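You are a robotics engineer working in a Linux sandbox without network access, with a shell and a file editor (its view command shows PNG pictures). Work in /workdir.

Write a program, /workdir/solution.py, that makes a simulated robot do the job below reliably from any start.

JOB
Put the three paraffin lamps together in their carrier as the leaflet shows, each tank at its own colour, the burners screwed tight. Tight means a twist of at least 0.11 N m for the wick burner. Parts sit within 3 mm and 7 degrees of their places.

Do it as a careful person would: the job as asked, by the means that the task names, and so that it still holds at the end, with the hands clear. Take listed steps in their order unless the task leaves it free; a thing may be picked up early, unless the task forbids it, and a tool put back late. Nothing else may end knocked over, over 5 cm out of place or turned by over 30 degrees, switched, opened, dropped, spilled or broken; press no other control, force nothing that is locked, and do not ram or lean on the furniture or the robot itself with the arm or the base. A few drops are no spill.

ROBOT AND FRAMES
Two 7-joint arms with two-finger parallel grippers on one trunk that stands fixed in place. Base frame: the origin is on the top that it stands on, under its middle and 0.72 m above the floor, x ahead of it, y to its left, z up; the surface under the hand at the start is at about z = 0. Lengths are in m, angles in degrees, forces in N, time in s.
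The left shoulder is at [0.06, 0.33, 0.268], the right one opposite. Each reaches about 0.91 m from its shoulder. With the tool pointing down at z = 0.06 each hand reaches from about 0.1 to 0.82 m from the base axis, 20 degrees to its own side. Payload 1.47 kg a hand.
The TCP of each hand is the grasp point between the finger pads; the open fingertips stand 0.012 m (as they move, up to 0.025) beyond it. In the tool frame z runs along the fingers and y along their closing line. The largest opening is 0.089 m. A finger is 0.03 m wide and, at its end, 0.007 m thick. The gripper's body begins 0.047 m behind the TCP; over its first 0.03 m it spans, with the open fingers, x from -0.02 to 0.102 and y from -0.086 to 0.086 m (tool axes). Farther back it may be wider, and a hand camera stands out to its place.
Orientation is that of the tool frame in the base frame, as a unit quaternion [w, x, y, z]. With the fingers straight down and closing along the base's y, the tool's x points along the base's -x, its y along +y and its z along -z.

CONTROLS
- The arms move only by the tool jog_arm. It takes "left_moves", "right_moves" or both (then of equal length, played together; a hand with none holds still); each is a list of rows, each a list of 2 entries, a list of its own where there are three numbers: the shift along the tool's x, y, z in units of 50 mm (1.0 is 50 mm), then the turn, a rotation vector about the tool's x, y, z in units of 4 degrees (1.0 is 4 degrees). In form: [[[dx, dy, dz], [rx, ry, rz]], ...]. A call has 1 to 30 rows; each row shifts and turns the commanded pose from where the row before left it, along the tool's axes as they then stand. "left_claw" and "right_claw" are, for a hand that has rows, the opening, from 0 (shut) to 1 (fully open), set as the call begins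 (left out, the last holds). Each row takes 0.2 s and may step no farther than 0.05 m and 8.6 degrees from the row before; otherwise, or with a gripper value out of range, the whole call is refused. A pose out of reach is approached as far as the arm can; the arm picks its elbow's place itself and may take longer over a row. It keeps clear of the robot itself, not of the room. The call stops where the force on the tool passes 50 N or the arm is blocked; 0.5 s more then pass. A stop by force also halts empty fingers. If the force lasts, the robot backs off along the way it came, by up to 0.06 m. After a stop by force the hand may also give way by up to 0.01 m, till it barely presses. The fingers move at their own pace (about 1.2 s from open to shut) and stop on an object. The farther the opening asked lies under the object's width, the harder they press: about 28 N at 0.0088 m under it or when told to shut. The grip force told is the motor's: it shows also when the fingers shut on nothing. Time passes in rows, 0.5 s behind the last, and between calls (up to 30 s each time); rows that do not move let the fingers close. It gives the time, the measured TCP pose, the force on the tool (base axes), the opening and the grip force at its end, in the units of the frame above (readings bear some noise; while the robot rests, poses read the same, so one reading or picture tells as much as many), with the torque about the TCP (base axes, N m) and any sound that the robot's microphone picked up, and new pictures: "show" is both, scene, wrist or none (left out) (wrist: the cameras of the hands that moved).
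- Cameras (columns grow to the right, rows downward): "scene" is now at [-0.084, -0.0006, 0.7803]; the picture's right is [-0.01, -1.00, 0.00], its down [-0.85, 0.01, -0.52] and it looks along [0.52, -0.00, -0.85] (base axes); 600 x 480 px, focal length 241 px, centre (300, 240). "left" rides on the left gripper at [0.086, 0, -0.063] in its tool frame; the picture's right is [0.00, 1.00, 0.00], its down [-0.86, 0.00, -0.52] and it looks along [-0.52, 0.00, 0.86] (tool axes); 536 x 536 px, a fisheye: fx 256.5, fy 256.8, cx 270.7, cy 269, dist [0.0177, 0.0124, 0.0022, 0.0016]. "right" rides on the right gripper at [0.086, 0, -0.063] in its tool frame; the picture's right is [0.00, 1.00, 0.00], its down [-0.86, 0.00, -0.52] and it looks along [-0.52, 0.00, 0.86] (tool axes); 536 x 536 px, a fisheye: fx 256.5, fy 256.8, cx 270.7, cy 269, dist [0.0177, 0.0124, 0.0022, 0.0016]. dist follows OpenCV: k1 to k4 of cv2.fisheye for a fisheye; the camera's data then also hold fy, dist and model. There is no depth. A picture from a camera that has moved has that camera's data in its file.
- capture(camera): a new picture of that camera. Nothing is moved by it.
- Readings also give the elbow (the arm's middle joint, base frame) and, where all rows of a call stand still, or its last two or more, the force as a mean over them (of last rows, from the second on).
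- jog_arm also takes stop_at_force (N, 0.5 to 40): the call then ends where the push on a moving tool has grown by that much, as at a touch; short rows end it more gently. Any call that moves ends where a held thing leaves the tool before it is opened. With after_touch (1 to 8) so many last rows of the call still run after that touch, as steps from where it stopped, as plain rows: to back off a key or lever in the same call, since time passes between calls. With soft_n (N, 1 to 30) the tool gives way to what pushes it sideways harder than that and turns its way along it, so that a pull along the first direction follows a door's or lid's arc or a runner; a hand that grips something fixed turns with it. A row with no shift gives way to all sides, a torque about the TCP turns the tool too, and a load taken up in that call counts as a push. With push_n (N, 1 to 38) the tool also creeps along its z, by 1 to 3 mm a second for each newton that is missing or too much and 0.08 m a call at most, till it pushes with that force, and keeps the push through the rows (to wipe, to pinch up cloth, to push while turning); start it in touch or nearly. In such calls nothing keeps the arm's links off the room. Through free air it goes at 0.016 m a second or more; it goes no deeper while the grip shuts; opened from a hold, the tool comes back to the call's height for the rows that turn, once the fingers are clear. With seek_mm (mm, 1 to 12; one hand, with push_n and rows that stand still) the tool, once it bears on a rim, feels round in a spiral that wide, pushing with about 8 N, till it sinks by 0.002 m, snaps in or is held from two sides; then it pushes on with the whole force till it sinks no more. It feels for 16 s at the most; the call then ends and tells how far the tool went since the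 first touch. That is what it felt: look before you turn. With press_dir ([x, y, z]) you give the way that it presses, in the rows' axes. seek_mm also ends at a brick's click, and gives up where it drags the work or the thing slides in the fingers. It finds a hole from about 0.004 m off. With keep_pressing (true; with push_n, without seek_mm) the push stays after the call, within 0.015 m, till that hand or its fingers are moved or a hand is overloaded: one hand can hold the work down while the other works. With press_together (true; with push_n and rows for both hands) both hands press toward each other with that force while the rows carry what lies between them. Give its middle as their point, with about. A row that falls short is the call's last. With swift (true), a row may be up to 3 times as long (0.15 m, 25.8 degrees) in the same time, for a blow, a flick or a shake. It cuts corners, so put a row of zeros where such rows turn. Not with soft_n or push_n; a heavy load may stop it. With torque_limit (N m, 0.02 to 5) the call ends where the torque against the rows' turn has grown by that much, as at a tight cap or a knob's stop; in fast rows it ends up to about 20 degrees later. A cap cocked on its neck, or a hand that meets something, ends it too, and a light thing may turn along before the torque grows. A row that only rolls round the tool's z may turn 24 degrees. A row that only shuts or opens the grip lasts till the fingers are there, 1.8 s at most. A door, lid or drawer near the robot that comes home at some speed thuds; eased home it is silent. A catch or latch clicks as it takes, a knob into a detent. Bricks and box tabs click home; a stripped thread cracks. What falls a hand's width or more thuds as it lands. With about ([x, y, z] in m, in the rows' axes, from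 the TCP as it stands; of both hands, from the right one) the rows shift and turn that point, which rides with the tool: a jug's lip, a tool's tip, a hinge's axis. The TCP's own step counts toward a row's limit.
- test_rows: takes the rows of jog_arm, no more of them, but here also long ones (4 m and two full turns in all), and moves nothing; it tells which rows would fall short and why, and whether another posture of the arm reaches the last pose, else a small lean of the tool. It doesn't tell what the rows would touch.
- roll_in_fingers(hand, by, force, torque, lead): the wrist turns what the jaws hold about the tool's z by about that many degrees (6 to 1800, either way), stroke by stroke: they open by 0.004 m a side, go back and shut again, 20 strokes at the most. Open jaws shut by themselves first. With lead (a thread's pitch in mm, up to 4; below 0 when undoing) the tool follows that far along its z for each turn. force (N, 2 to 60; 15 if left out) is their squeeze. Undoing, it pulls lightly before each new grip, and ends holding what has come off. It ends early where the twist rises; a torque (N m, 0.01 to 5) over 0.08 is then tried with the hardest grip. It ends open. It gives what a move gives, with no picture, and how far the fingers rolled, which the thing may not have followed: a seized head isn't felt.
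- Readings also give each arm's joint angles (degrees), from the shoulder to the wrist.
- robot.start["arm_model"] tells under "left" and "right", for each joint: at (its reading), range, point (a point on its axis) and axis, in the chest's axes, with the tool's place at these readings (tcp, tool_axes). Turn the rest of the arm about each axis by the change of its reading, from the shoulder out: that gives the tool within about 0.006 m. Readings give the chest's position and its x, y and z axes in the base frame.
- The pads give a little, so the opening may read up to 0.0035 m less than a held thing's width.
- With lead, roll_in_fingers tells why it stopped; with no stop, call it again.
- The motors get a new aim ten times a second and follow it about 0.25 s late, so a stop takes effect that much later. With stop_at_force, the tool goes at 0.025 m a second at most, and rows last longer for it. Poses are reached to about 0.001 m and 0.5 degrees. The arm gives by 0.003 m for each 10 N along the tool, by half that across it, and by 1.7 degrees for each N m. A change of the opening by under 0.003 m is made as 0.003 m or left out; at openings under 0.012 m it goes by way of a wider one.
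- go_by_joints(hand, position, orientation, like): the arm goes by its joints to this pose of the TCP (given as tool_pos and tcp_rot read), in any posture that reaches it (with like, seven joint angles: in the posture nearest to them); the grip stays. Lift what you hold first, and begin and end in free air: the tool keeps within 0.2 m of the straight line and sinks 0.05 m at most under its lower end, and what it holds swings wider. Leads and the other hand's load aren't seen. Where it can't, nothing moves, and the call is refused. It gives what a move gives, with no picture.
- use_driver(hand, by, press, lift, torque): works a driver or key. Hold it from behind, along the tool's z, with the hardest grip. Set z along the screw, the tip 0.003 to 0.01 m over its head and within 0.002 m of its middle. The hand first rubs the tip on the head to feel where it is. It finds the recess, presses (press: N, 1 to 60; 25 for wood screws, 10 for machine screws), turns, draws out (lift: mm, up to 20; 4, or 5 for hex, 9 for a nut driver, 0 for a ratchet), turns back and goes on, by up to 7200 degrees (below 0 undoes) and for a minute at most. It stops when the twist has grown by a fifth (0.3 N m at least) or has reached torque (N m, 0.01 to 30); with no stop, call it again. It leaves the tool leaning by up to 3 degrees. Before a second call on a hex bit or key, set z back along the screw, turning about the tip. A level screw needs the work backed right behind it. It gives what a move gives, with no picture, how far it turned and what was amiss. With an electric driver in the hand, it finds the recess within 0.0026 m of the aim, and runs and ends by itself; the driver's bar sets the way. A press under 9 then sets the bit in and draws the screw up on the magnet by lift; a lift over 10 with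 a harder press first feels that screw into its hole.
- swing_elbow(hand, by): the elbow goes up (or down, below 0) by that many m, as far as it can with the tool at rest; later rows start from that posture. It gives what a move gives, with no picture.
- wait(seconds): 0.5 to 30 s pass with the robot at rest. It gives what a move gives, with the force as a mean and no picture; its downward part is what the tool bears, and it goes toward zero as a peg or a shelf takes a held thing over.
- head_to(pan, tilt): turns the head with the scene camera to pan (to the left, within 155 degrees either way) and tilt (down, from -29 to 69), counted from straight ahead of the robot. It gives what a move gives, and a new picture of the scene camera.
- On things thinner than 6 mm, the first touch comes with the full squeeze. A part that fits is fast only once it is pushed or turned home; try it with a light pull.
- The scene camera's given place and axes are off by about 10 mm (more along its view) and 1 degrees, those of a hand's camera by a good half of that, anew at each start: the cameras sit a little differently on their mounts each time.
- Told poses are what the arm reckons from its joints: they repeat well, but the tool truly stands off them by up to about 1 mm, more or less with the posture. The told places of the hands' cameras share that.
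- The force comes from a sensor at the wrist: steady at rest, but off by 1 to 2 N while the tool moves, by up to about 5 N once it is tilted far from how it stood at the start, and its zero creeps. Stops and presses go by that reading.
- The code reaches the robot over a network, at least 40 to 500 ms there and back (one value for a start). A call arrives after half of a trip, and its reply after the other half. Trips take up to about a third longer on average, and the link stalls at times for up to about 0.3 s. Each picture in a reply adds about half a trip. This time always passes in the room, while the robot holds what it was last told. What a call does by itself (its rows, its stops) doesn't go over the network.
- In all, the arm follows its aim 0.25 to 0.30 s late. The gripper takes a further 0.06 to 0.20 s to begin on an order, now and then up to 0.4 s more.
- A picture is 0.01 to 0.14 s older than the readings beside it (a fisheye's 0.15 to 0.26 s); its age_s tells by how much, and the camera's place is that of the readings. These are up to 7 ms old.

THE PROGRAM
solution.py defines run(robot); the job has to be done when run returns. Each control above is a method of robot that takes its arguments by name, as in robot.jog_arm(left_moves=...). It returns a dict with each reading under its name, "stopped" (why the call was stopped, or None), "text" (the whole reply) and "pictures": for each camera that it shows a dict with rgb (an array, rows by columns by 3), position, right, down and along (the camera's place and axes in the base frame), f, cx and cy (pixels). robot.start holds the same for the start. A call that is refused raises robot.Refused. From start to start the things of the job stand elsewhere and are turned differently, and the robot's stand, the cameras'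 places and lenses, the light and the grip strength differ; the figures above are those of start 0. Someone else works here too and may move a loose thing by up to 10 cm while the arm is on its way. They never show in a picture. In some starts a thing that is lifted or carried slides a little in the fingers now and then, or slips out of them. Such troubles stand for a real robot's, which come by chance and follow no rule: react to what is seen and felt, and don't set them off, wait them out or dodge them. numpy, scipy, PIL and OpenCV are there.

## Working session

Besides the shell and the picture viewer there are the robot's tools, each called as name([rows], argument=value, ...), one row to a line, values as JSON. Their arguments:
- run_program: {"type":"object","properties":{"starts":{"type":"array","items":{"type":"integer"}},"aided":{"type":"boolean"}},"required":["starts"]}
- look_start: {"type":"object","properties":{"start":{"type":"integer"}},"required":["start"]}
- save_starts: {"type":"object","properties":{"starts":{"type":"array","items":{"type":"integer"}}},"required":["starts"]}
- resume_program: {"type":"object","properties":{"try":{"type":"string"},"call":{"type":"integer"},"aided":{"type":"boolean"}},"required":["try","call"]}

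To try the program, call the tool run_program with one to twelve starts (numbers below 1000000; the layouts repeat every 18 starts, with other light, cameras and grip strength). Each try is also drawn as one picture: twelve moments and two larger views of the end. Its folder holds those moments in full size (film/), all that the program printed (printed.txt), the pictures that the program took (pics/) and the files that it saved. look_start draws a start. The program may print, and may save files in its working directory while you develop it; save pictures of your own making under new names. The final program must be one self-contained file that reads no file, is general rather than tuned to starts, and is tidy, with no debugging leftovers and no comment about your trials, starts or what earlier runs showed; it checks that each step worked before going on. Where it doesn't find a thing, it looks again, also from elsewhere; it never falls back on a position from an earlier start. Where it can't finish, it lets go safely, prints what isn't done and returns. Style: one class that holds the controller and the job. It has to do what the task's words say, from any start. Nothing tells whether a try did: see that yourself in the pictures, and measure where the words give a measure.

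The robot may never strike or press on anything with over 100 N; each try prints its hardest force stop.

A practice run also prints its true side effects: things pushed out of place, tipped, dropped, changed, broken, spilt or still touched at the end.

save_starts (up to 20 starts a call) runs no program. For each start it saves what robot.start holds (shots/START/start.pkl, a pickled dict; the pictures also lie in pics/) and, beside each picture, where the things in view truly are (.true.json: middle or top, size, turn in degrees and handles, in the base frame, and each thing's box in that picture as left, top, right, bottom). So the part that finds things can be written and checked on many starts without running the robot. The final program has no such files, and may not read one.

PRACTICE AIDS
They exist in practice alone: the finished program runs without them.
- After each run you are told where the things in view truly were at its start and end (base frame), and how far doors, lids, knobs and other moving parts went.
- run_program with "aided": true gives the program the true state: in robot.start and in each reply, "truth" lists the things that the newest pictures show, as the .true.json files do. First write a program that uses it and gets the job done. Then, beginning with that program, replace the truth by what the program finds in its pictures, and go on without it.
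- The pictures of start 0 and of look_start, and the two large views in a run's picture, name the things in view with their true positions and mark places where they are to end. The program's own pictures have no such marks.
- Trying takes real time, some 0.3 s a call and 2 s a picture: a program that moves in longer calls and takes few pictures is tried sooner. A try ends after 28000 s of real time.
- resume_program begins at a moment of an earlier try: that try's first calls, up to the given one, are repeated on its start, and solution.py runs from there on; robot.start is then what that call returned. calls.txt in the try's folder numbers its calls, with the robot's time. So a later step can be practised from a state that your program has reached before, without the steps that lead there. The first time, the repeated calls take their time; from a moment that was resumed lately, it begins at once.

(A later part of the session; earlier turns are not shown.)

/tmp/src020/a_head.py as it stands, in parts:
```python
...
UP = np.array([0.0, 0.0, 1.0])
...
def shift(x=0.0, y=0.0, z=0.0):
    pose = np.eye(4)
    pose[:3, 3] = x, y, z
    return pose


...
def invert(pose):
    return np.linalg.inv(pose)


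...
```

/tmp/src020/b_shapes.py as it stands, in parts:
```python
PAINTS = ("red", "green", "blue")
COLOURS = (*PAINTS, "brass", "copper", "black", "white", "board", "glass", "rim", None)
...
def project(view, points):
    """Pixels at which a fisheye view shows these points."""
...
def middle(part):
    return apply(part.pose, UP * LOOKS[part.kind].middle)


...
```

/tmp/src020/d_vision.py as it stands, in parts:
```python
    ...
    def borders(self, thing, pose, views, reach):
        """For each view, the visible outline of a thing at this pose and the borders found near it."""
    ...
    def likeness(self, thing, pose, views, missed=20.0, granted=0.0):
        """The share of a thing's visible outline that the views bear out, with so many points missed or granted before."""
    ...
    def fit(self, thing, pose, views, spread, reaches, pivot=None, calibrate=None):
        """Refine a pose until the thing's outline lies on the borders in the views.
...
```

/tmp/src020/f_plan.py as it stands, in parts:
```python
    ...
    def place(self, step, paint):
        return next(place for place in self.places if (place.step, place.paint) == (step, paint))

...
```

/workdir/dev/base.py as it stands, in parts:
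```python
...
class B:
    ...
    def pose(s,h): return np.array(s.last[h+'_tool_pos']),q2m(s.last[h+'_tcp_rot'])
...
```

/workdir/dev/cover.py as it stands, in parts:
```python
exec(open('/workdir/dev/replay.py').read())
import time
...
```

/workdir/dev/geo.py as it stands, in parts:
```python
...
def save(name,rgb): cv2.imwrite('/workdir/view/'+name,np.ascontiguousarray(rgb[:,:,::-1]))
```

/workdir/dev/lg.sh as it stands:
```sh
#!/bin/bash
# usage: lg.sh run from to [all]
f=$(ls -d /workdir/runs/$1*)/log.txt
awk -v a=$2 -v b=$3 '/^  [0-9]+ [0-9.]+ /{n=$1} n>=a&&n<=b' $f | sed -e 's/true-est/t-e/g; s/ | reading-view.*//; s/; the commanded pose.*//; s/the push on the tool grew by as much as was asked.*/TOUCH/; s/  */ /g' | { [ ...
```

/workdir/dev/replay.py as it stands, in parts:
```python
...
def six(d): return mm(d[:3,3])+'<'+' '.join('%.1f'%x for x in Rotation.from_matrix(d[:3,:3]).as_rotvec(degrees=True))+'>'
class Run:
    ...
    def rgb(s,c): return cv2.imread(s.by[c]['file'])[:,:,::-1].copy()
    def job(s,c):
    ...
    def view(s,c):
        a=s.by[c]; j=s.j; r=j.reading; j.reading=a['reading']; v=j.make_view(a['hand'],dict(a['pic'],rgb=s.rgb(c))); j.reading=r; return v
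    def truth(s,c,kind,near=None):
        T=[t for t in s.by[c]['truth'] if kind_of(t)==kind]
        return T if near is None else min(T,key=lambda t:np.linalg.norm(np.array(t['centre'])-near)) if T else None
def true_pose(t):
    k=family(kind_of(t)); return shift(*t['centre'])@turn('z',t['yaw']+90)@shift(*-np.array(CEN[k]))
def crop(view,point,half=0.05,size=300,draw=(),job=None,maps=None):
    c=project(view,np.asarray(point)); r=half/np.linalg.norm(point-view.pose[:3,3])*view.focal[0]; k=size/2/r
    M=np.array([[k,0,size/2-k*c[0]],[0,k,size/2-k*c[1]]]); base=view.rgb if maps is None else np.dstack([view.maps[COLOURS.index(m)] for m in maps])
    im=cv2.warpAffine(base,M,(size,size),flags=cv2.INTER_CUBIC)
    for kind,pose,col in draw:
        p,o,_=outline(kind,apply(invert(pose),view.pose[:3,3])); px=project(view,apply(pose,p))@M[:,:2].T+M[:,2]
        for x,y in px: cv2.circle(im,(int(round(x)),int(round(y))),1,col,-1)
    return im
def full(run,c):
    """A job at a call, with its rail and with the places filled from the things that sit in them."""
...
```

```bash
cd /workdir; export OMP_NUM_THREADS=1 OPENBLAS_NUM_THREADS=1; cat > /tmp/c1.py <<'EOF'
exec(open('/workdir/dev/replay.py').read())
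R=Run('020_start115'); j=R.job(51)
ims=[]
for c in (16,18,21,23,25,40,42,44,46,48):
    v=R.view(c)
    im=v.rgb.copy()
    im=cv2.resize(im,None,fx=1,fy=1)
    T=shift(0.310,-0.085,0)
    print(c,v.hand,'like',j.likeness(j.carrier,j.carrier.pose,[v]))
    for vv,points,outward,colours,off,clear,pixel in j.borders(j.carrier,j.carrier.pose,[v],0.002):
        for p in PAINTS:
            m=colours==COLOURS.index(p)
            if m.any():
                loc=outward[m]@j.carrier.pose[:3,:3]
                s=''
                for name,mm_ in (('-x',loc[:,0]<-0.5),('+x',loc[:,0]>0.5),('-y',loc[:,1]<-0.5),('+y',loc[:,1]>0.5)):
                    if mm_.any(): s+=' %s n%d off %.2f cl %.2f |'%(name,mm_.sum(),np.median(off[m][mm_]),clear[m][mm_].mean())
                print('   ',p,s)
        for x,y in project(v,points): im[int(round(y)),int(round(x))]=(255,255,0)
    ims.append(im)
save('a.png',np.vstack([np.hstack(ims[0:3]),np.hstack(ims[3:6]),np.hstack(ims[6:9])]))
EOF
python3 /tmp/c1.py
```

```text
16 right like 0.8027806336516079
    red  -x n29 off 0.64 cl 1.00 | +x n29 off -0.03 cl 1.00 | -y n6 off 0.08 cl 1.00 | +y n6 off 0.49 cl 1.00 |
    green  -x n29 off 0.20 cl 1.00 | +x n29 off 0.31 cl 1.00 | -y n6 off -0.11 cl 1.00 | +y n6 off 0.25 cl 1.00 |
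    blue  -x n29 off -0.53 cl 1.00 | +x n29 off 0.80 cl 1.00 | -y n6 off -0.07 cl 0.93 | +y n6 off 0.26 cl 0.98 |
18 right like 0.695563191222765
    red  -x n29 off 1.33 cl 0.98 | +x n29 off -0.46 cl 1.00 | -y n6 off -0.31 cl 1.00 | +y n6 off 1.00 cl 0.99 |
    green  -x n29 off 0.36 cl 1.00 | +x n29 off 0.17 cl 1.00 | -y n6 off -0.24 cl 1.00 | +y n6 off 0.56 cl 1.00 |
    blue  -x n29 off -0.20 cl 0.95 | +x n29 off 1.08 cl 1.00 | -y n6 off -0.26 cl 0.87 | +y n6 off 0.24 cl 0.99 |
21 right like 0.6308958838180148
    red  -x n29 off 1.00 cl 1.00 | +x n29 off -0.05 cl 0.94 | -y n6 off 0.25 cl 0.94 | +y n6 off 1.37 cl 0.97 |
    green  -x n29 off 0.25 cl 1.00 | +x n29 off 0.29 cl 1.00 | -y n6 off -0.28 cl 1.00 | +y n6 off 0.66 cl 1.00 |
    blue  -x n29 off -1.09 cl 1.00 | +x n29 off 1.53 cl 1.00 | -y n6 off -0.05 cl 0.91 | +y n6 off 0.54 cl 1.00 |
23 right like 0.6218641524563286
    red  -x n29 off 1.08 cl 1.00 | +x n29 off -0.63 cl 1.00 | -y n6 off -0.26 cl 1.00 | +y n6 off 1.45 cl 0.94 |
    green  -x n29 off 0.48 cl 1.00 | +x n29 off 0.23 cl 1.00 | -y n6 off -0.27 cl 1.00 | +y n6 off 0.71 cl 1.00 |
    blue  -x n29 off -1.02 cl 1.00 | +x n29 off 1.36 cl 1.00 | -y n6 off 0.08 cl 0.96 | +y n6 off 0.39 cl 1.00 |
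25 right like 0.6306597494045619
    red  -x n29 off 1.18 cl 1.00 | +x n29 off -1.19 cl 1.00 | -y n6 off -0.15 cl 1.00 | +y n6 off 1.03 cl 1.00 |
    green  -x n29 off -0.06 cl 1.00 | +x n29 off 0.15 cl 1.00 | -y n6 off -0.12 cl 1.00 | +y n6 off 0.37 cl 1.00 |
    blue  -x n29 off -0.77 cl 1.00 | +x n29 off 1.15 cl 0.99 | -y n6 off 0.00 cl 0.90 | +y n6 off -0.11 cl 0.91 |
40 left like 0.7769846011871648
    red  -x n29 off 0.29 cl 1.00 | +x n29 off 0.70 cl 0.91 | -y n6 off 0.17 cl 1.00 | +y n6 off 0.99 cl 0.82 |
    green  -x n29 off 0.03 cl 1.00 | +x n29 off 0.48 cl 1.00 | -y n6 off -0.47 cl 1.00 | +y n6 off 0.48 cl 1.00 |
    blue  -x n29 off -0.27 cl 1.00 | +x n29 off 0.74 cl 1.00 | -y n6 off -0.38 cl 1.00 | +y n6 off 0.73 cl 1.00 |
42 left like 0.7896427121449503
    red  -x n29 off 0.32 cl 1.00 | +x n29 off 0.16 cl 1.00 | -y n6 off 0.08 cl 1.00 | +y n6 off 0.24 cl 1.00 |
    green  -x n29 off 0.48 cl 1.00 | +x n29 off 0.17 cl 1.00 | -y n6 off -0.05 cl 1.00 | +y n6 off 0.28 cl 1.00 |
    blue  -x n29 off 0.97 cl 1.00 | +x n29 off 0.70 cl 1.00 | -y n6 off -0.01 cl 0.99 | +y n6 off 0.21 cl 1.00 |
44 left like 0.8106845869119513
    red  -x n29 off 0.35 cl 0.96 | +x n29 off 0.82 cl 0.97 | -y n6 off 0.96 cl 0.97 | +y n6 off -0.32 cl 1.00 |
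    green  -x n29 off -0.09 cl 1.00 | +x n29 off 0.23 cl 1.00 | -y n6 off 0.33 cl 1.00 | +y n6 off -0.25 cl 1.00 |
    blue  -x n29 off 0.42 cl 1.00 | +x n29 off 0.20 cl 1.00 | -y n6 off 0.44 cl 1.00 | +y n6 off 0.08 cl 1.00 |
46 left like 0.7956986513045452
    red  -x n29 off 0.39 cl 1.00 | +x n29 off 0.57 cl 0.99 | -y n6 off 0.75 cl 1.00 | +y n6 off 0.88 cl 1.00 |
    green  -x n29 off 0.53 cl 1.00 | +x n29 off 0.06 cl 1.00 | -y n6 off 0.80 cl 1.00 | +y n6 off -0.31 cl 1.00 |
    blue  -x n29 off 0.31 cl 1.00 | +x n29 off 0.04 cl 1.00 | -y n6 off 0.56 cl 1.00 | +y n6 off -0.45 cl 1.00 |
48 left like 0.8123547151588202
    red  -x n29 off 0.53 cl 1.00 | +x n29 off 0.26 cl 1.00 | -y n6 off 0.28 cl 1.00 | +y n6 off 0.48 cl 0.99 |
    green  -x n29 off 0.23 cl 1.00 | +x n29 off -0.10 cl 1.00 | -y n6 off -0.39 cl 1.00 | +y n6 off 0.15 cl 1.00 |
    blue  -x n29 off 0.45 cl 1.00 | +x n29 off 0.63 cl 0.99 | -y n6 off -0.87 cl 0.97 | +y n6 off 0.53 cl 1.00 |
```

View /workdir/view/a.png

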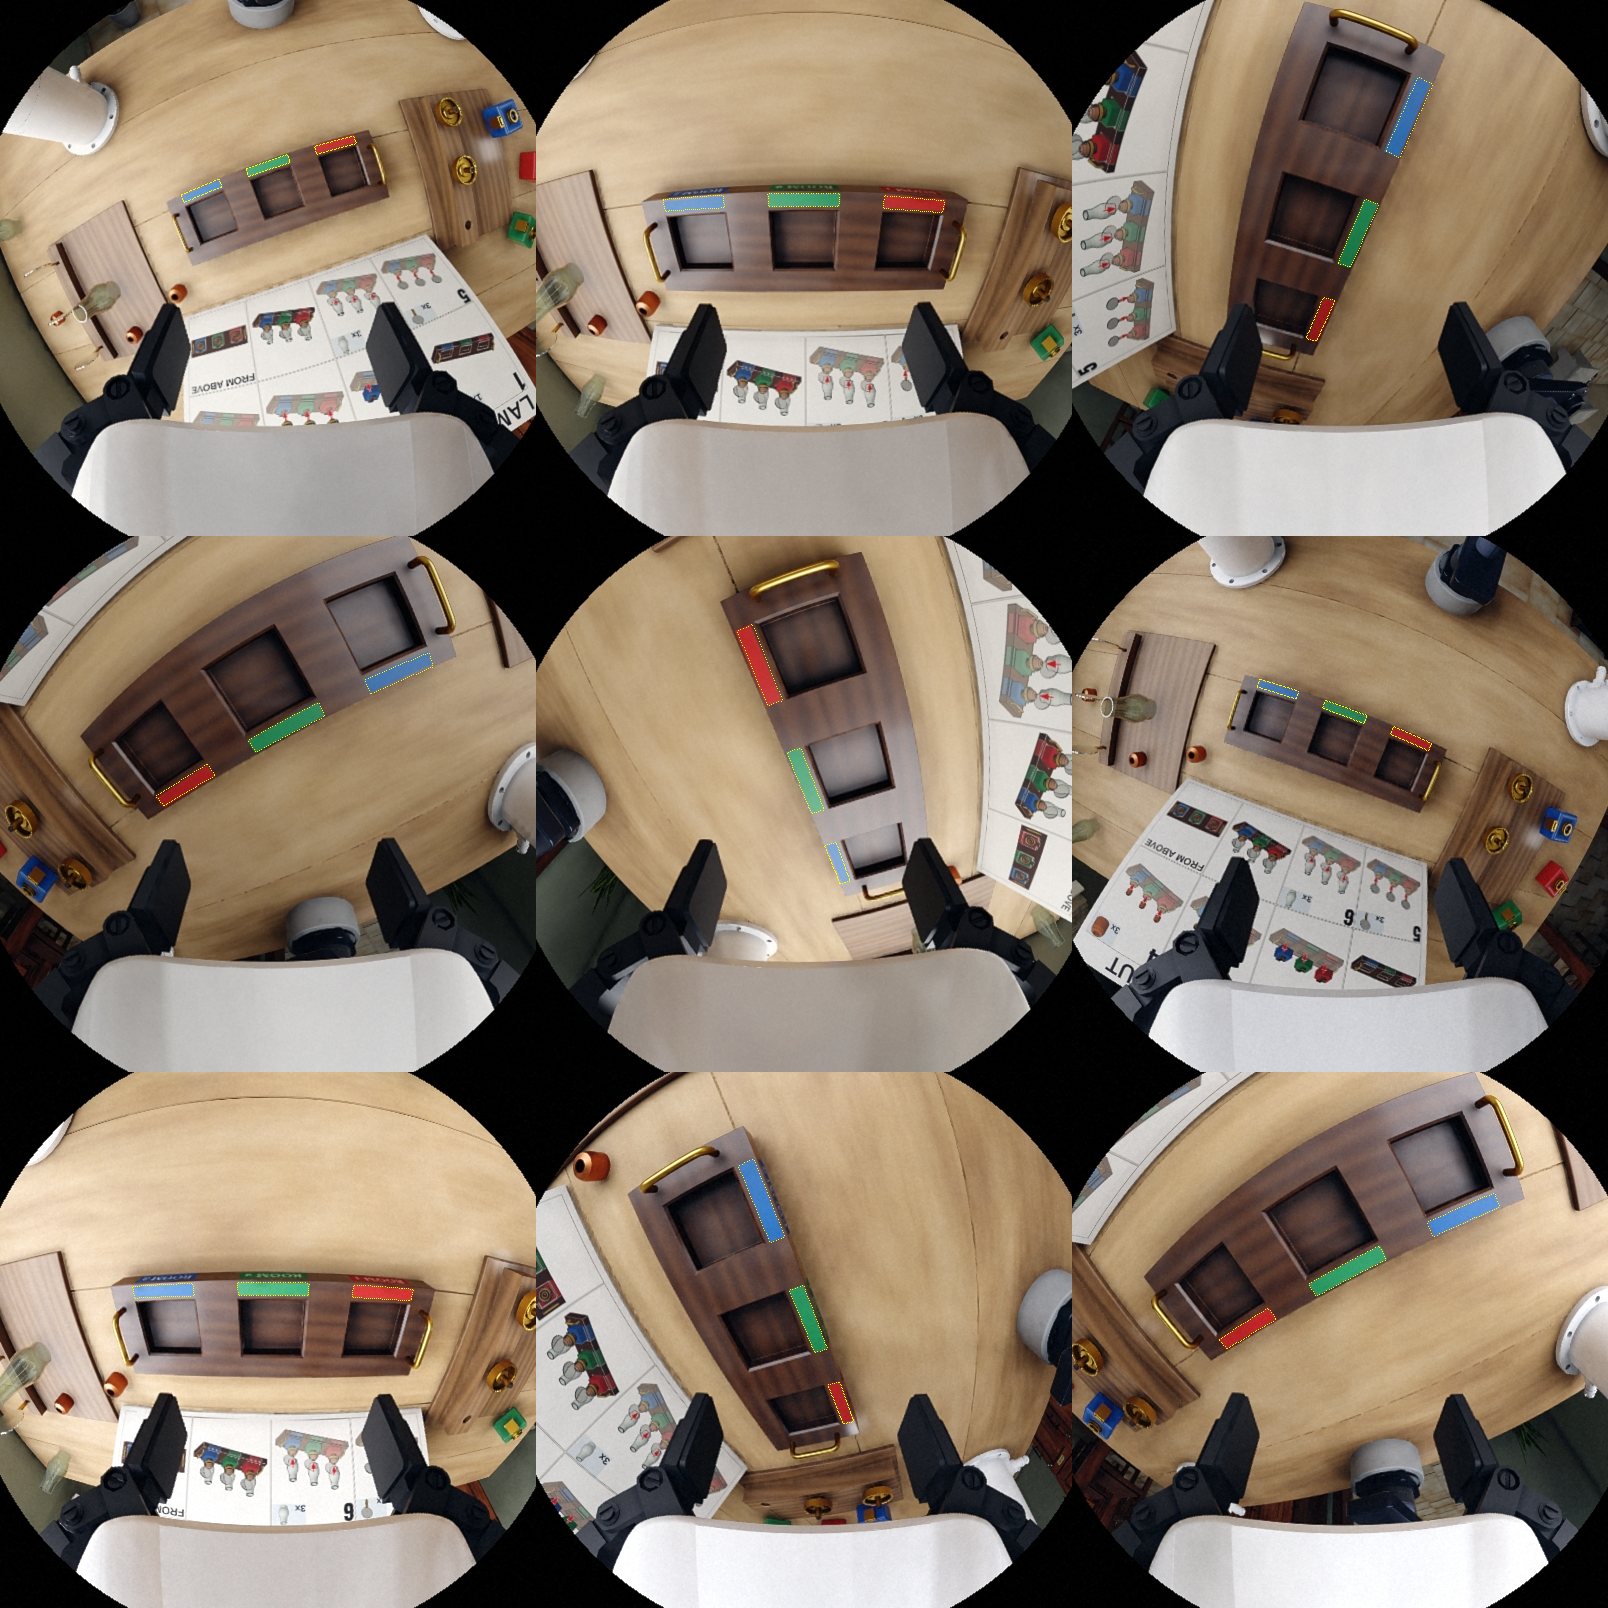

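```bash
cd /workdir; W=190 bash dev/lg.sh 020_start115 70 420 | head -150
```

```text
IDENT green tank 0.69 t-e [-0.1 -0.5 0.8] tilt 13/13.2 yaw 144/-216.7
PLAN green tank [0.495 0.354 0.026] tilt 13 ('left', 'pitch', 0, 'cost 3.1', True, 'w54') cpu 0.0
GRASP True 0.054 [0.9 0.0 -0.1]<0.0 0.2 0.0> t-e [-0.6 -0.1 -0.6] tilt 13/13.2 yaw 143/-216.8
BASE carrier True [-1.3 -0.4 0.0]<0.0 0.0 -0.1> like 0.79 t-e [0.1 0.0 0.0] tilt 0/0.0 yaw -90/-90.8
HELD green tank prior: t-e [-1.0 -0.2 -0.4] tilt 1/0.1 yaw -90/-90.5 | moved [-0.5 0.3 -0.5] foot [-0.5 0.3 -0.5] like 0.59 swung 0.0
LOWER green tank gap 0.0 off [0.5 0.3] t-e [0.9 -0.3 -0.0] tilt 1/0.1 yaw -90/-90.5
CONFIRM green green tank True [0.3 -0.2 0.0]<-0.0 -0.0 -0.1> like 0.67 t-e [1.3 0.0 0.0] tilt 0/0.0 yaw -90/-90.8
INSTALL red red tank 193.0
PLAN red tank [0.387 0.424 0.023] tilt 5 ('left', 'pitch', 0, 'cost 5.6', True, 'w64') cpu 0.3
IDENT red tank 0.77 t-e [0.2 -0.4 0.9] tilt 0/0.0 yaw -20/-20.5
PLAN red tank [0.385 0.42 0.021] tilt 0 ('left', 'pitch', 0, 'cost 5.1', True, 'w64') cpu 0.3
GRASP True 0.0648 [-0.2 0.0 0.3]<0.0 -0.1 0.0> t-e [0.0 0.2 -0.9] tilt 0/0.1 yaw -20/-20.6
BASE carrier True [-2.2 0.2 0.0]<0.0 0.0 0.1> like 0.63 t-e [2.3 -0.2 0.0] tilt 0/0.0 yaw -90/-90.6
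HELD red tank prior: t-e [0.7 -0.1 -1.4] tilt 0/0.1 yaw -90/-90.8 | moved [1.0 0.4 -1.2] foot [1.0 0.4 -1.2] like 0.45 swung 0.0
LOWER red tank gap 0.1 off [0.7 -1.0] t-e [0.8 0.7 -0.1] tilt 0/0.2 yaw -90/-90.4
CONFIRM red red tank True [0.7 0.1 0.0]<0.0 0.0 0.0> like 0.49 t-e [1.4 0.8 0.0] tilt 0/0.0 yaw -90/-90.6
INSTALL blue burner 226.2
PLAN burner [0.351 0.196 0.051] tilt 0 ('left', 'pitch', 0, 'cost 3.0', True, 'w42') cpu 0.2
IDENT burner 0.57 t-e [0.2 -0.3 0.6] tilt 0/0.0 yaw -90/-90.0
PLAN burner [0.35 0.193 0.05 ] tilt 0 ('left', 'pitch', 0, 'cost 2.9', True, 'w42') cpu 0.2
GRASP True 0.0425 [-0.2 0.0 -0.2]<0.0 -0.1 0.0> t-e [0.3 -0.2 -0.6] tilt 0/0.1 yaw -90/-90.0
BASE blue tank True [2.8 -1.2 0.0]<0.0 0.0 -0.2> like 0.60 t-e [0.4 1.2 0.0] tilt 0/0.0 yaw -90/-90.9
HELD burner prior: t-e [0.1 -0.3 -0.3] tilt 0/0.1 yaw -131/-130.6 | moved [0.3 0.1 -0.4] foot [0.4 0.1 -0.4] like 0.39 swung 0.0
LOWER burner gap 4.6 off [0.3 -0.8] t-e [0.4 0.7 0.4] tilt 1/0.5 yaw -132/-130.5
TEXT clock: 322.2 left_tool_pos: [0.3048, -0.1809, 0.0936] left_tcp_rot: [0.005, 0.581, 0.814, 0.009] left_contact_force: [-0.2, -0.5, 0.6] left_mean force: [-0.09, -0.74, 0.68] left_ft_torq
TEXT clock: 344.8 left_tool_pos: [0.3055, -0.1804, 0.0932] left_tcp_rot: [0.004, -0.64, 0.769, -0.006] left_contact_force: [-0.2, -0.6, 0.9] left_mean force: [-0.23, -0.68, 0.84] left_ft_tor
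SCREW True 1071.0 sank 1.7
INSTALL green burner 346.1
PLAN burner [0.263 0.197 0.049] tilt 0 ('left', 'pitch', 0, 'cost 4.2', True, 'w42') cpu 0.2
IDENT burner 0.58 t-e [-0.1 -1.1 0.6] tilt 0/0.0 yaw -90/-90.0
PLAN burner [0.262 0.194 0.05 ] tilt 0 ('left', 'pitch', 0, 'cost 3.5', True, 'w42') cpu 0.2
GRASP True 0.0425 [0.3 0.0 0.2]<0.0 -0.1 -0.0> t-e [1.4 0.0 -0.6] tilt 0/0.2 yaw -90/-90.1
BASE green tank True [2.7 -1.1 -0.0]<0.0 0.0 0.0> like 0.52 t-e [0.6 1.1 -0.0] tilt 0/0.0 yaw -90/-90.7
HELD burner prior: t-e [2.3 -0.7 0.4] tilt 0/0.2 yaw -114/-110.6 | moved [1.8 0.1 0.7] foot [1.8 0.1 0.7] like 0.39 swung 0.0
LOWER burner gap 4.6 off [0.1 -0.1] t-e [0.8 0.3 0.4] tilt 1/0.3 yaw -114/-110.6
TEXT clock: 442.6 left_tool_pos: [0.3051, -0.0858, 0.0936] left_tcp_rot: [0.003, 0.584, 0.812, 0.006] left_contact_force: [-0.2, -0.9, 0.7] left_mean force: [-0.15, -0.74, 0.83] left_ft_torq
TEXT clock: 464.6 left_tool_pos: [0.3055, -0.0861, 0.0937] left_tcp_rot: [-0.004, 0.758, -0.653, 0.0] left_contact_force: [0.1, -1.2, 0.3] left_mean force: [0.06, -1.21, 0.42] left_ft_torque
SCREW True 1072.0 sank 2.5
INSTALL red burner 465.9
PLAN burner [0.514 0.139 0.022] tilt 61 ('left', 'pitch', 0, 'cost 14.1', False, 'w11') cpu 4.0
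IDENT burner 0.42 t-e [0.8 2.2 3.9] tilt 62/60.1 yaw -32/83.5
PLAN burner [0.515 0.135 0.017] tilt 60 ('left', 'pitch', 0, 'cost 14.6', False, 'w11') cpu 2.2
GRASP False 0.0211 False False
** MISSED 147 burner
INSTALL red burner 499.3
PLAN burner [0.515 0.135 0.017] tilt 60 ('left', 'pitch', 0, 'cost 20.0', False, 'w11') cpu 4.3
IDENT burner 0.31 t-e [0.1 -0.1 1.8] tilt 62/61.1 yaw -35/83.4
PLAN burner [0.519 0.137 0.019] tilt 61 ('left', 'pitch', 0, 'cost 18.0', False, 'w11') cpu 2.2
GRASP True 0.0132 [-0.1 0.0 0.4]<-0.0 0.1 0.0> t-e [0.1 -1.5 -1.1] tilt 62/61.0 yaw -37/83.4
HELD burner prior: t-e [0.7 0.0 -0.9] tilt 61/61.9 yaw 90/-150.1 | moved [-1.0 -0.2 0.2] foot [-1.0 -0.2 0.2] like 0.54 swung 0.0
LOWER burner gap -1.4 off [1.2 -0.2] t-e [1.4 0.8 2.0] tilt 62/62.1 yaw 90/-150.6
INSTALL red burner 543.5
PLAN burner [0.457 0.392 0.02 ] tilt 62 ('left', 'pitch', 0, 'cost 4.9', True, 'w42') cpu 0.1
IDENT burner 0.54 t-e [0.6 0.3 1.0] tilt 62/61.8 yaw 95/-153.6
PLAN burner [0.459 0.393 0.02 ] tilt 62 ('left', 'pitch', 0, 'cost 3.7', True, 'w42') cpu 0.1
GRASP True 0.0425 [-0.1 0.0 -0.0]<0.0 0.2 0.0> t-e [1.1 -1.2 -0.0] tilt 62/61.8 yaw 96/-153.9
BASE red tank True [-0.3 0.8 0.0]<0.0 0.0 -0.0> like 0.60 t-e [1.0 -0.2 -0.0] tilt 0/0.0 yaw -90/-90.6
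HELD burner prior: t-e [1.2 -0.5 0.8] tilt 0/0.2 yaw -12/89.5 | moved [0.6 0.1 1.3] foot [0.6 0.1 1.3] like 0.41 swung 0.0
LOWER burner gap 4.2 off [0.4 -0.4] t-e [-0.2 0.3 0.8] tilt 0/0.3 yaw -12/89.0
TEXT clock: 638.5 left_tool_pos: [0.3054, 0.0111, 0.0939] left_tcp_rot: [-0.001, 0.181, 0.983, 0.004] left_contact_force: [0.1, -0.3, 0.2] left_mean force: [0.32, -0.25, 0.16] left_ft_torque
TEXT clock: 664.5 left_tool_pos: [0.3057, 0.0106, 0.0934] left_tcp_rot: [0.0, -0.456, 0.89, 0.001] left_contact_force: [0.4, -0.2, 0.1] left_mean force: [0.32, -0.28, 0.14] left_ft_torque: [
SCREW True 1060.0 sank 3.0
INSTALL red dome 665.8
PLAN dome [ 0.395 -0.285 0.012] tilt 0 ('right', 'pitch', 0, 'cost 6.4', True, 'w27') cpu 0.5
IDENT dome 0.75 t-e [0.1 -0.3 0.6] tilt 0/0.0 yaw 83/-90.0
PLAN dome [ 0.395 -0.285 0.012] tilt 0 ('right', 'pitch', 0, 'cost 4.7', True, 'w27') cpu 0.1
GRASP True 0.0269 [0.6 0.0 -0.3]<-0.0 -0.0 0.0> t-e [-0.2 -0.1 -0.6] tilt 0/0.0 yaw 83/-89.9
BASE red tank True [-0.8 1.0 0.0]<0.0 0.0 0.1> like 0.38 t-e [1.7 -2.2 -0.0] tilt 0/0.0 yaw -89/-90.5
HELD dome prior: t-e [-2.7 0.4 -1.3] tilt 0/0.1 yaw 122/-50.6 | moved [-1.9 0.0 -2.2] foot [-1.9 0.0 -2.2] like 0.46 swung 0.0
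LOWER dome gap 9.4 off [-0.1 0.2] t-e [-0.9 1.7 -2.0] tilt 1/0.4 yaw 123/-50.0
** rim 203 dome 9
BASE red tank True [0.3 0.6 0.0]<0.0 0.0 0.1> like 0.44 t-e [1.4 -2.7 -0.0] tilt 0/0.0 yaw -89/-90.4
HELD dome prior: t-e [-0.7 -0.6 0.9] tilt 1/0.4 yaw 123/-50.2 | moved [-0.0 0.0 -0.2] foot [-0.0 0.0 -0.2] like 0.48 swung 0.0
LOWER dome gap 9.5 off [1.0 -0.2] t-e [-0.7 1.9 -2.0] tilt 3/0.1 yaw 122/-50.6
** rim 207 dome 9
BASE red tank True [0.2 0.3 0.0]<0.0 0.0 0.1> like 0.46 t-e [1.2 -3.0 -0.0] tilt 0/0.0 yaw -89/-90.3
HELD dome prior: t-e [-0.4 0.3 1.0] tilt 3/0.3 yaw 122/-50.7 | moved [0.2 0.0 -0.7] foot [0.2 0.0 -0.7] like 0.46 swung 0.0
LOWER dome gap 7.1 off [0.5 0.1] t-e [-1.0 0.8 -2.6] tilt 1/0.2 yaw 121/-50.6
** rim 211 dome 7
BASE red tank True [-0.1 0.7 0.0]<0.0 0.0 0.1> like 0.44 t-e [1.4 -3.8 -0.0] tilt 0/0.0 yaw -89/-90.3
HELD dome prior: t-e [-0.8 0.2 1.8] tilt 1/0.2 yaw 121/-50.6 | moved [0.2 0.0 0.3] foot [0.2 0.0 0.3] like 0.45 swung 0.0
LOWER dome gap 10.6 off [0.5 0.1] t-e [-0.5 1.1 -2.1] tilt 1/0.3 yaw 121/-50.2
** rim 215 dome 11
BASE red tank True [-0.1 0.1 0.0]<0.0 0.0 0.1> like 0.44 t-e [1.4 -2.9 -0.0] tilt 0/0.0 yaw -89/-90.2
HELD dome prior: t-e [-1.1 -0.6 1.1] tilt 0/0.2 yaw 121/-50.2 | moved [-0.2 0.0 0.1] foot [-0.2 0.0 0.1] like 0.45 swung 0.0
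LOWER dome gap 10.4 off [-0.4 -0.4] t-e [-0.6 1.7 -2.9] tilt 1/0.6 yaw 121/-50.0
** rim 219 dome 10
BASE red tank True [-0.1 0.2 0.0]<0.0 0.0 0.1> like 0.43 t-e [1.5 -3.1 -0.0] tilt 0/0.0 yaw -89/-90.1
HELD dome prior: t-e [-1.3 -0.7 1.0] tilt 1/0.6 yaw 121/-50.2 | moved [-0.0 0.0 0.0] foot [-0.0 0.0 0.0] like 0.45 swung 0.0
LOWER dome gap 6.5 off [0.1 -0.1] t-e [-0.6 0.9 -2.0] tilt 1/0.2 yaw 121/-50.2
** rim 223 dome 6
HELD dome prior: t-e [-1.0 0.2 1.0] tilt 1/0.1 yaw 81/-89.8 | moved [-0.2 0.0 -0.1] foot [-0.2 0.0 -0.1] like 0.37 swung 0.0
LOWER dome gap 2.7 off [0.1 0.1] t-e [0.0 1.6 -2.1] tilt 0/0.1 yaw 81/-90.2
INSTALL red dome 753.9
PLAN dome [ 0.437 -0.4 0.02 ] tilt 0 ('right', 'pitch', 0, 'cost 4.7', True, 'w27') cpu 0.2
IDENT dome 0.81 t-e [0.4 0.2 0.7] tilt 0/0.0 yaw -130/-90.0
PLAN dome [ 0.437 -0.4 0.02 ] tilt 0 ('right', 'pitch', 0, 'cost 4.5', True, 'w27') cpu 0.2
GRASP True 0.0264 [0.6 0.0 0.0]<0.0 -0.1 -0.0> t-e [0.3 -1.2 -0.7] tilt 0/0.3 yaw -129/-90.1
BASE red tank True [-0.0 0.4 0.0]<0.0 0.0 0.1> like 0.46 t-e [1.6 -3.5 -0.0] tilt 0/0.0 yaw -89/-90.0
HELD dome prior: t-e [-2.2 -0.8 -2.4] tilt 0/0.2 yaw -69/-30.2 | moved [-1.8 0.0 -2.1] foot [-1.8 0.0 -2.1] like 0.46 swung 0.0
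LOWER dome gap 22.1 off [-0.3 0.8] t-e [-1.4 2.0 -1.6] tilt 5/0.1 yaw -68/-30.2
** rim 245 dome 22
BASE red tank True [-0.2 -0.2 0.0]<0.0 0.0 0.0> like 0.43 t-e [1.8 -3.3 -0.0] tilt 0/0.0 yaw -90/-90.0
HELD dome prior: t-e [-0.8 -0.2 0.6] tilt 5/0.1 yaw -68/-30.2 | moved [0.6 -0.0 0.2] foot [0.6 -0.0 0.2] like 0.35 swung 0.0
LOWER dome gap 5.0 off [0.1 1.0] t-e [-1.2 1.3 -1.5] tilt 5/0.2 yaw -67/-29.8
** rim 249 dome 5
BASE red tank True [0.1 0.2 0.0]<0.0 0.0 0.0> like 0.45 t-e [1.7 -3.5 -0.0] tilt 0/0.0 yaw -90/-90.0
HELD dome prior: t-e [-1.5 -0.2 -0.3] tilt 5/0.2 yaw -67/-29.9 | moved [-0.0 -0.0 -0.2] foot [-0.0 -0.0 -0.2] like 0.33 swung 0.0
LOWER dome gap 4.8 off [-0.3 0.1] t-e [-0.5 0.7 -1.3] tilt 6/0.3 yaw -67/-30.3
** rim 253 dome 5
BASE red tank True [0.5 -0.2 0.0]<0.0 0.0 0.0> like 0.43 t-e [1.2 -3.4 -0.0] tilt 0/0.0 yaw -90/-89.9
HELD dome prior: t-e [-1.1 -0.7 -0.0] tilt 6/0.4 yaw -67/-30.3 | moved [-0.1 -0.0 -0.0] foot [-0.1 -0.0 -0.0] like 0.33 swung 0.0
LOWER dome gap 10.5 off [0.3 -0.3] t-e [-0.8 1.1 -2.0] tilt 5/0.1 yaw -67/-29.8
** rim 257 dome 11
BASE red tank True [-0.3 -0.3 0.0]<0.0 0.0 0.0> like 0.45 t-e [1.6 -3.1 -0.0] tilt 0/0.0 yaw -90/-89.9
HELD dome prior: t-e [0.0 0.1 -0.3] tilt 5/0.1 yaw -67/-29.8 | moved [0.1 -0.0 -0.0] foot [0.1 -0.0 -0.0] like 0.33 swung 0.0
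LOWER dome gap 4.2 off [1.0 0.6] t-e [-1.0 1.3 -1.7] tilt 5/0.3 yaw -67/-30.3
** rim 261 dome 4
BASE red tank True [0.1 0.0 0.0]<0.0 0.0 0.1> like 0.45 t-e [1.5 -3.1 -0.0] tilt 0/0.0 yaw -90/-89.9
HELD dome prior: t-e [-1.2 0.2 -0.1] tilt 5/0.3 yaw -67/-30.3 | moved [-0.1 0.0 0.0] foot [-0.1 0.0 0.0] like 0.34 swung 0.0
LOWER dome gap 10.4 off [0.8 -0.3] t-e [-0.7 2.0 -1.9] tilt 5/0.1 yaw -67/-29.8
** rim 265 dome 10
HELD dome prior: t-e [-0.2 0.3 -0.2] tilt 5/0.0 yaw -127/-89.9 | moved [-0.8 0.0 -0.1] foot [-0.8 0.0 -0.1] like 0.36 swung 0.0
LOWER dome gap 2.7 off [0.2 -0.7] t-e [1.2 1.9 -1.0] tilt 4/0.1 yaw -127/-90.4
INSTALL red dome 833.5
PLAN dome [ 0.357 -0.582 0.012] tilt 0 ('right', 'pitch', 0, 'cost 4.7', True, 'w27') cpu 0.2
IDENT dome 0.84 t-e [0.7 0.3 0.4] tilt 0/0.0 yaw 3/-90.0
PLAN dome [ 0.356 -0.582 0.012] tilt 0 ('right', 'pitch', 0, 'cost 4.6', True, 'w27') cpu 0.2
GRASP True 0.0269 [0.3 0.0 -0.2]<-0.0 -0.2 -0.0> t-e [0.6 -0.2 -0.4] tilt 0/0.2 yaw 3/-89.9
BASE red tank True [0.9 0.0 0.0]<0.0 0.0 -0.0> like 0.29 t-e [0.6 -3.1 -0.0] tilt 0/0.0 yaw -90/-89.9
HELD dome prior: t-e [-1.2 0.0 -1.8] tilt 0/0.1 yaw 103/10.0 | moved [-1.3 0.0 -1.6] foot [-1.3 0.0 -1.6] like 0.45 swung 0.0
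LOWER dome gap 5.9 off [0.5 0.7] t-e [-0.6 2.4 -1.4] tilt 0/0.1 yaw 103/10.5
** rim 292 dome 6
BASE red tank True [0.3 -0.3 0.0]<0.0 0.0 0.0> like 0.35 t-e [0.2 -2.8 -0.0] tilt 0/0.0 yaw -90/-89.8
HELD dome prior: t-e [-0.1 -0.2 0.1] tilt 0/0.1 yaw 103/10.5 | moved [0.1 0.0 -0.1] foot [0.1 0.0 -0.1] like 0.46 swung 0.0
LOWER dome gap 8.9 off [0.2 0.1] t-e [-0.1 1.6 -1.4] tilt 0/0.1 yaw 103/10.0
** rim 296 dome 9
BASE red tank True [0.2 -0.0 0.0]<0.0 0.0 0.1> like 0.30 t-e [0.1 -2.8 -0.0] tilt 0/0.0 yaw -90/-89.7
HELD dome prior: t-e [-0.9 -0.4 0.2] tilt 0/0.1 yaw 103/10.0 | moved [-0.0 0.0 -0.1] foot [-0.0 0.0 -0.1] like 0.47 swung 0.0
LOWER dome gap 10.9 off [0.7 -0.2] t-e [-0.8 2.2 -2.4] tilt 3/0.2 yaw 102/9.9
** rim 300 dome 11
BASE red tank True [0.0 -0.1 0.0]<0.0 0.0 -0.0> like 0.31 t-e [0.1 -2.7 -0.0] tilt 0/0.0 yaw -90/-89.8
HELD dome prior: t-e [-0.5 -0.4 0.9] tilt 3/0.2 yaw 102/9.9 | moved [0.3 0.0 0.2] foot [0.3 0.0 0.2] like 0.36 swung 0.0
LOWER dome gap 3.4 off [0.8 0.6] t-e [-0.1 1.4 -1.9] tilt 6/0.4 yaw 102/10.5
CONFIRM red dome True [-0.6 -1.4 0.0]<0.0 -0.0 100.0> like 0.41 t-e [-0.6 -2.7 0.5] tilt 0/0.0 yaw 102/-89.8
INSTALL green dome 894.5
PLAN dome [ 0.395 -0.285 0.015] tilt 0 ('right', 'pitch', 0, 'cost 4.8', True, 'w27') cpu 0.2
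IDENT dome 0.76 t-e [-0.3 -0.2 0.6] tilt 0/0.0 yaw 81/-90.0
PLAN dome [ 0.395 -0.283 0.012] tilt 0 ('right', 'pitch', 0, 'cost 4.4', True, 'w27') cpu 0.2
GRASP True 0.0264 [0.2 0.0 0.1]<0.0 0.1 0.0> t-e [0.1 -0.8 -0.6] tilt 0/0.1 yaw 80/-90.1
```

```bash
cd /workdir; export OMP_NUM_THREADS=1 OPENBLAS_NUM_THREADS=1; cat > /tmp/c2.py <<'EOF'
exec(open('/workdir/dev/replay.py').read())
R=Run('020_start115')
print([ (a['call'],a['stack'][-3:]) for a in R.snaps if 195<a['call']<215])
ims=[]
for c in [a['call'] for a in R.snaps if 'insert' in a['stack'] and a['hand']=='right'][3::7][:3]:
    j=full(R,c); v=R.view(c)
    base=j.place('tank','red').part
    T=true_pose(R.truth(c,'red tank')[0])
    P=j.fit(base,base.pose,[v],[2,2,0.05,0.01,0.01,1],(5,3,2,1.5,1,1))
    print(c,six(invert(T)@P),j.likeness(base,P,[v]),j.likeness(base,T,[v]))
    d=[('red tank',P,(0,255,255)),('red tank',T,(255,255,255))]
    ims.append(np.hstack([crop(v,middle(base)+0.02*UP,0.07,536,d),crop(v,middle(base)+0.02*UP,0.07,536),v.rgb]))
    for vv,points,outward,colours,off,clear,pixel in j.borders(base,P,[v],0.002):
        for x,y in project(v,points): ims[-1][int(round(y)),1072+int(round(x))]=(255,255,0)
save('a.png',np.vstack(ims))
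EOF
python3 /tmp/c2.py
```

```text
[(196, ['approach', 'look', 'set_opening']), (201, ['insert', 'look', 'set_opening']), (205, ['insert', 'look', 'set_opening']), (209, ['insert', 'look', 'set_opening']), (213, ['insert', 'look', 'set_opening'])]
213 [-1.3 3.9 0.0]<0.0 0.0 -1.3> 0.4422212839214286 0.3304421579971178
259 [-1.6 3.1 0.0]<0.0 0.0 0.1> 0.4455708325918222 0.35896211750503026
322 [0.5 0.5 0.0]<0.0 0.0 0.1> 0.518291476209667 0.503627476829445
```

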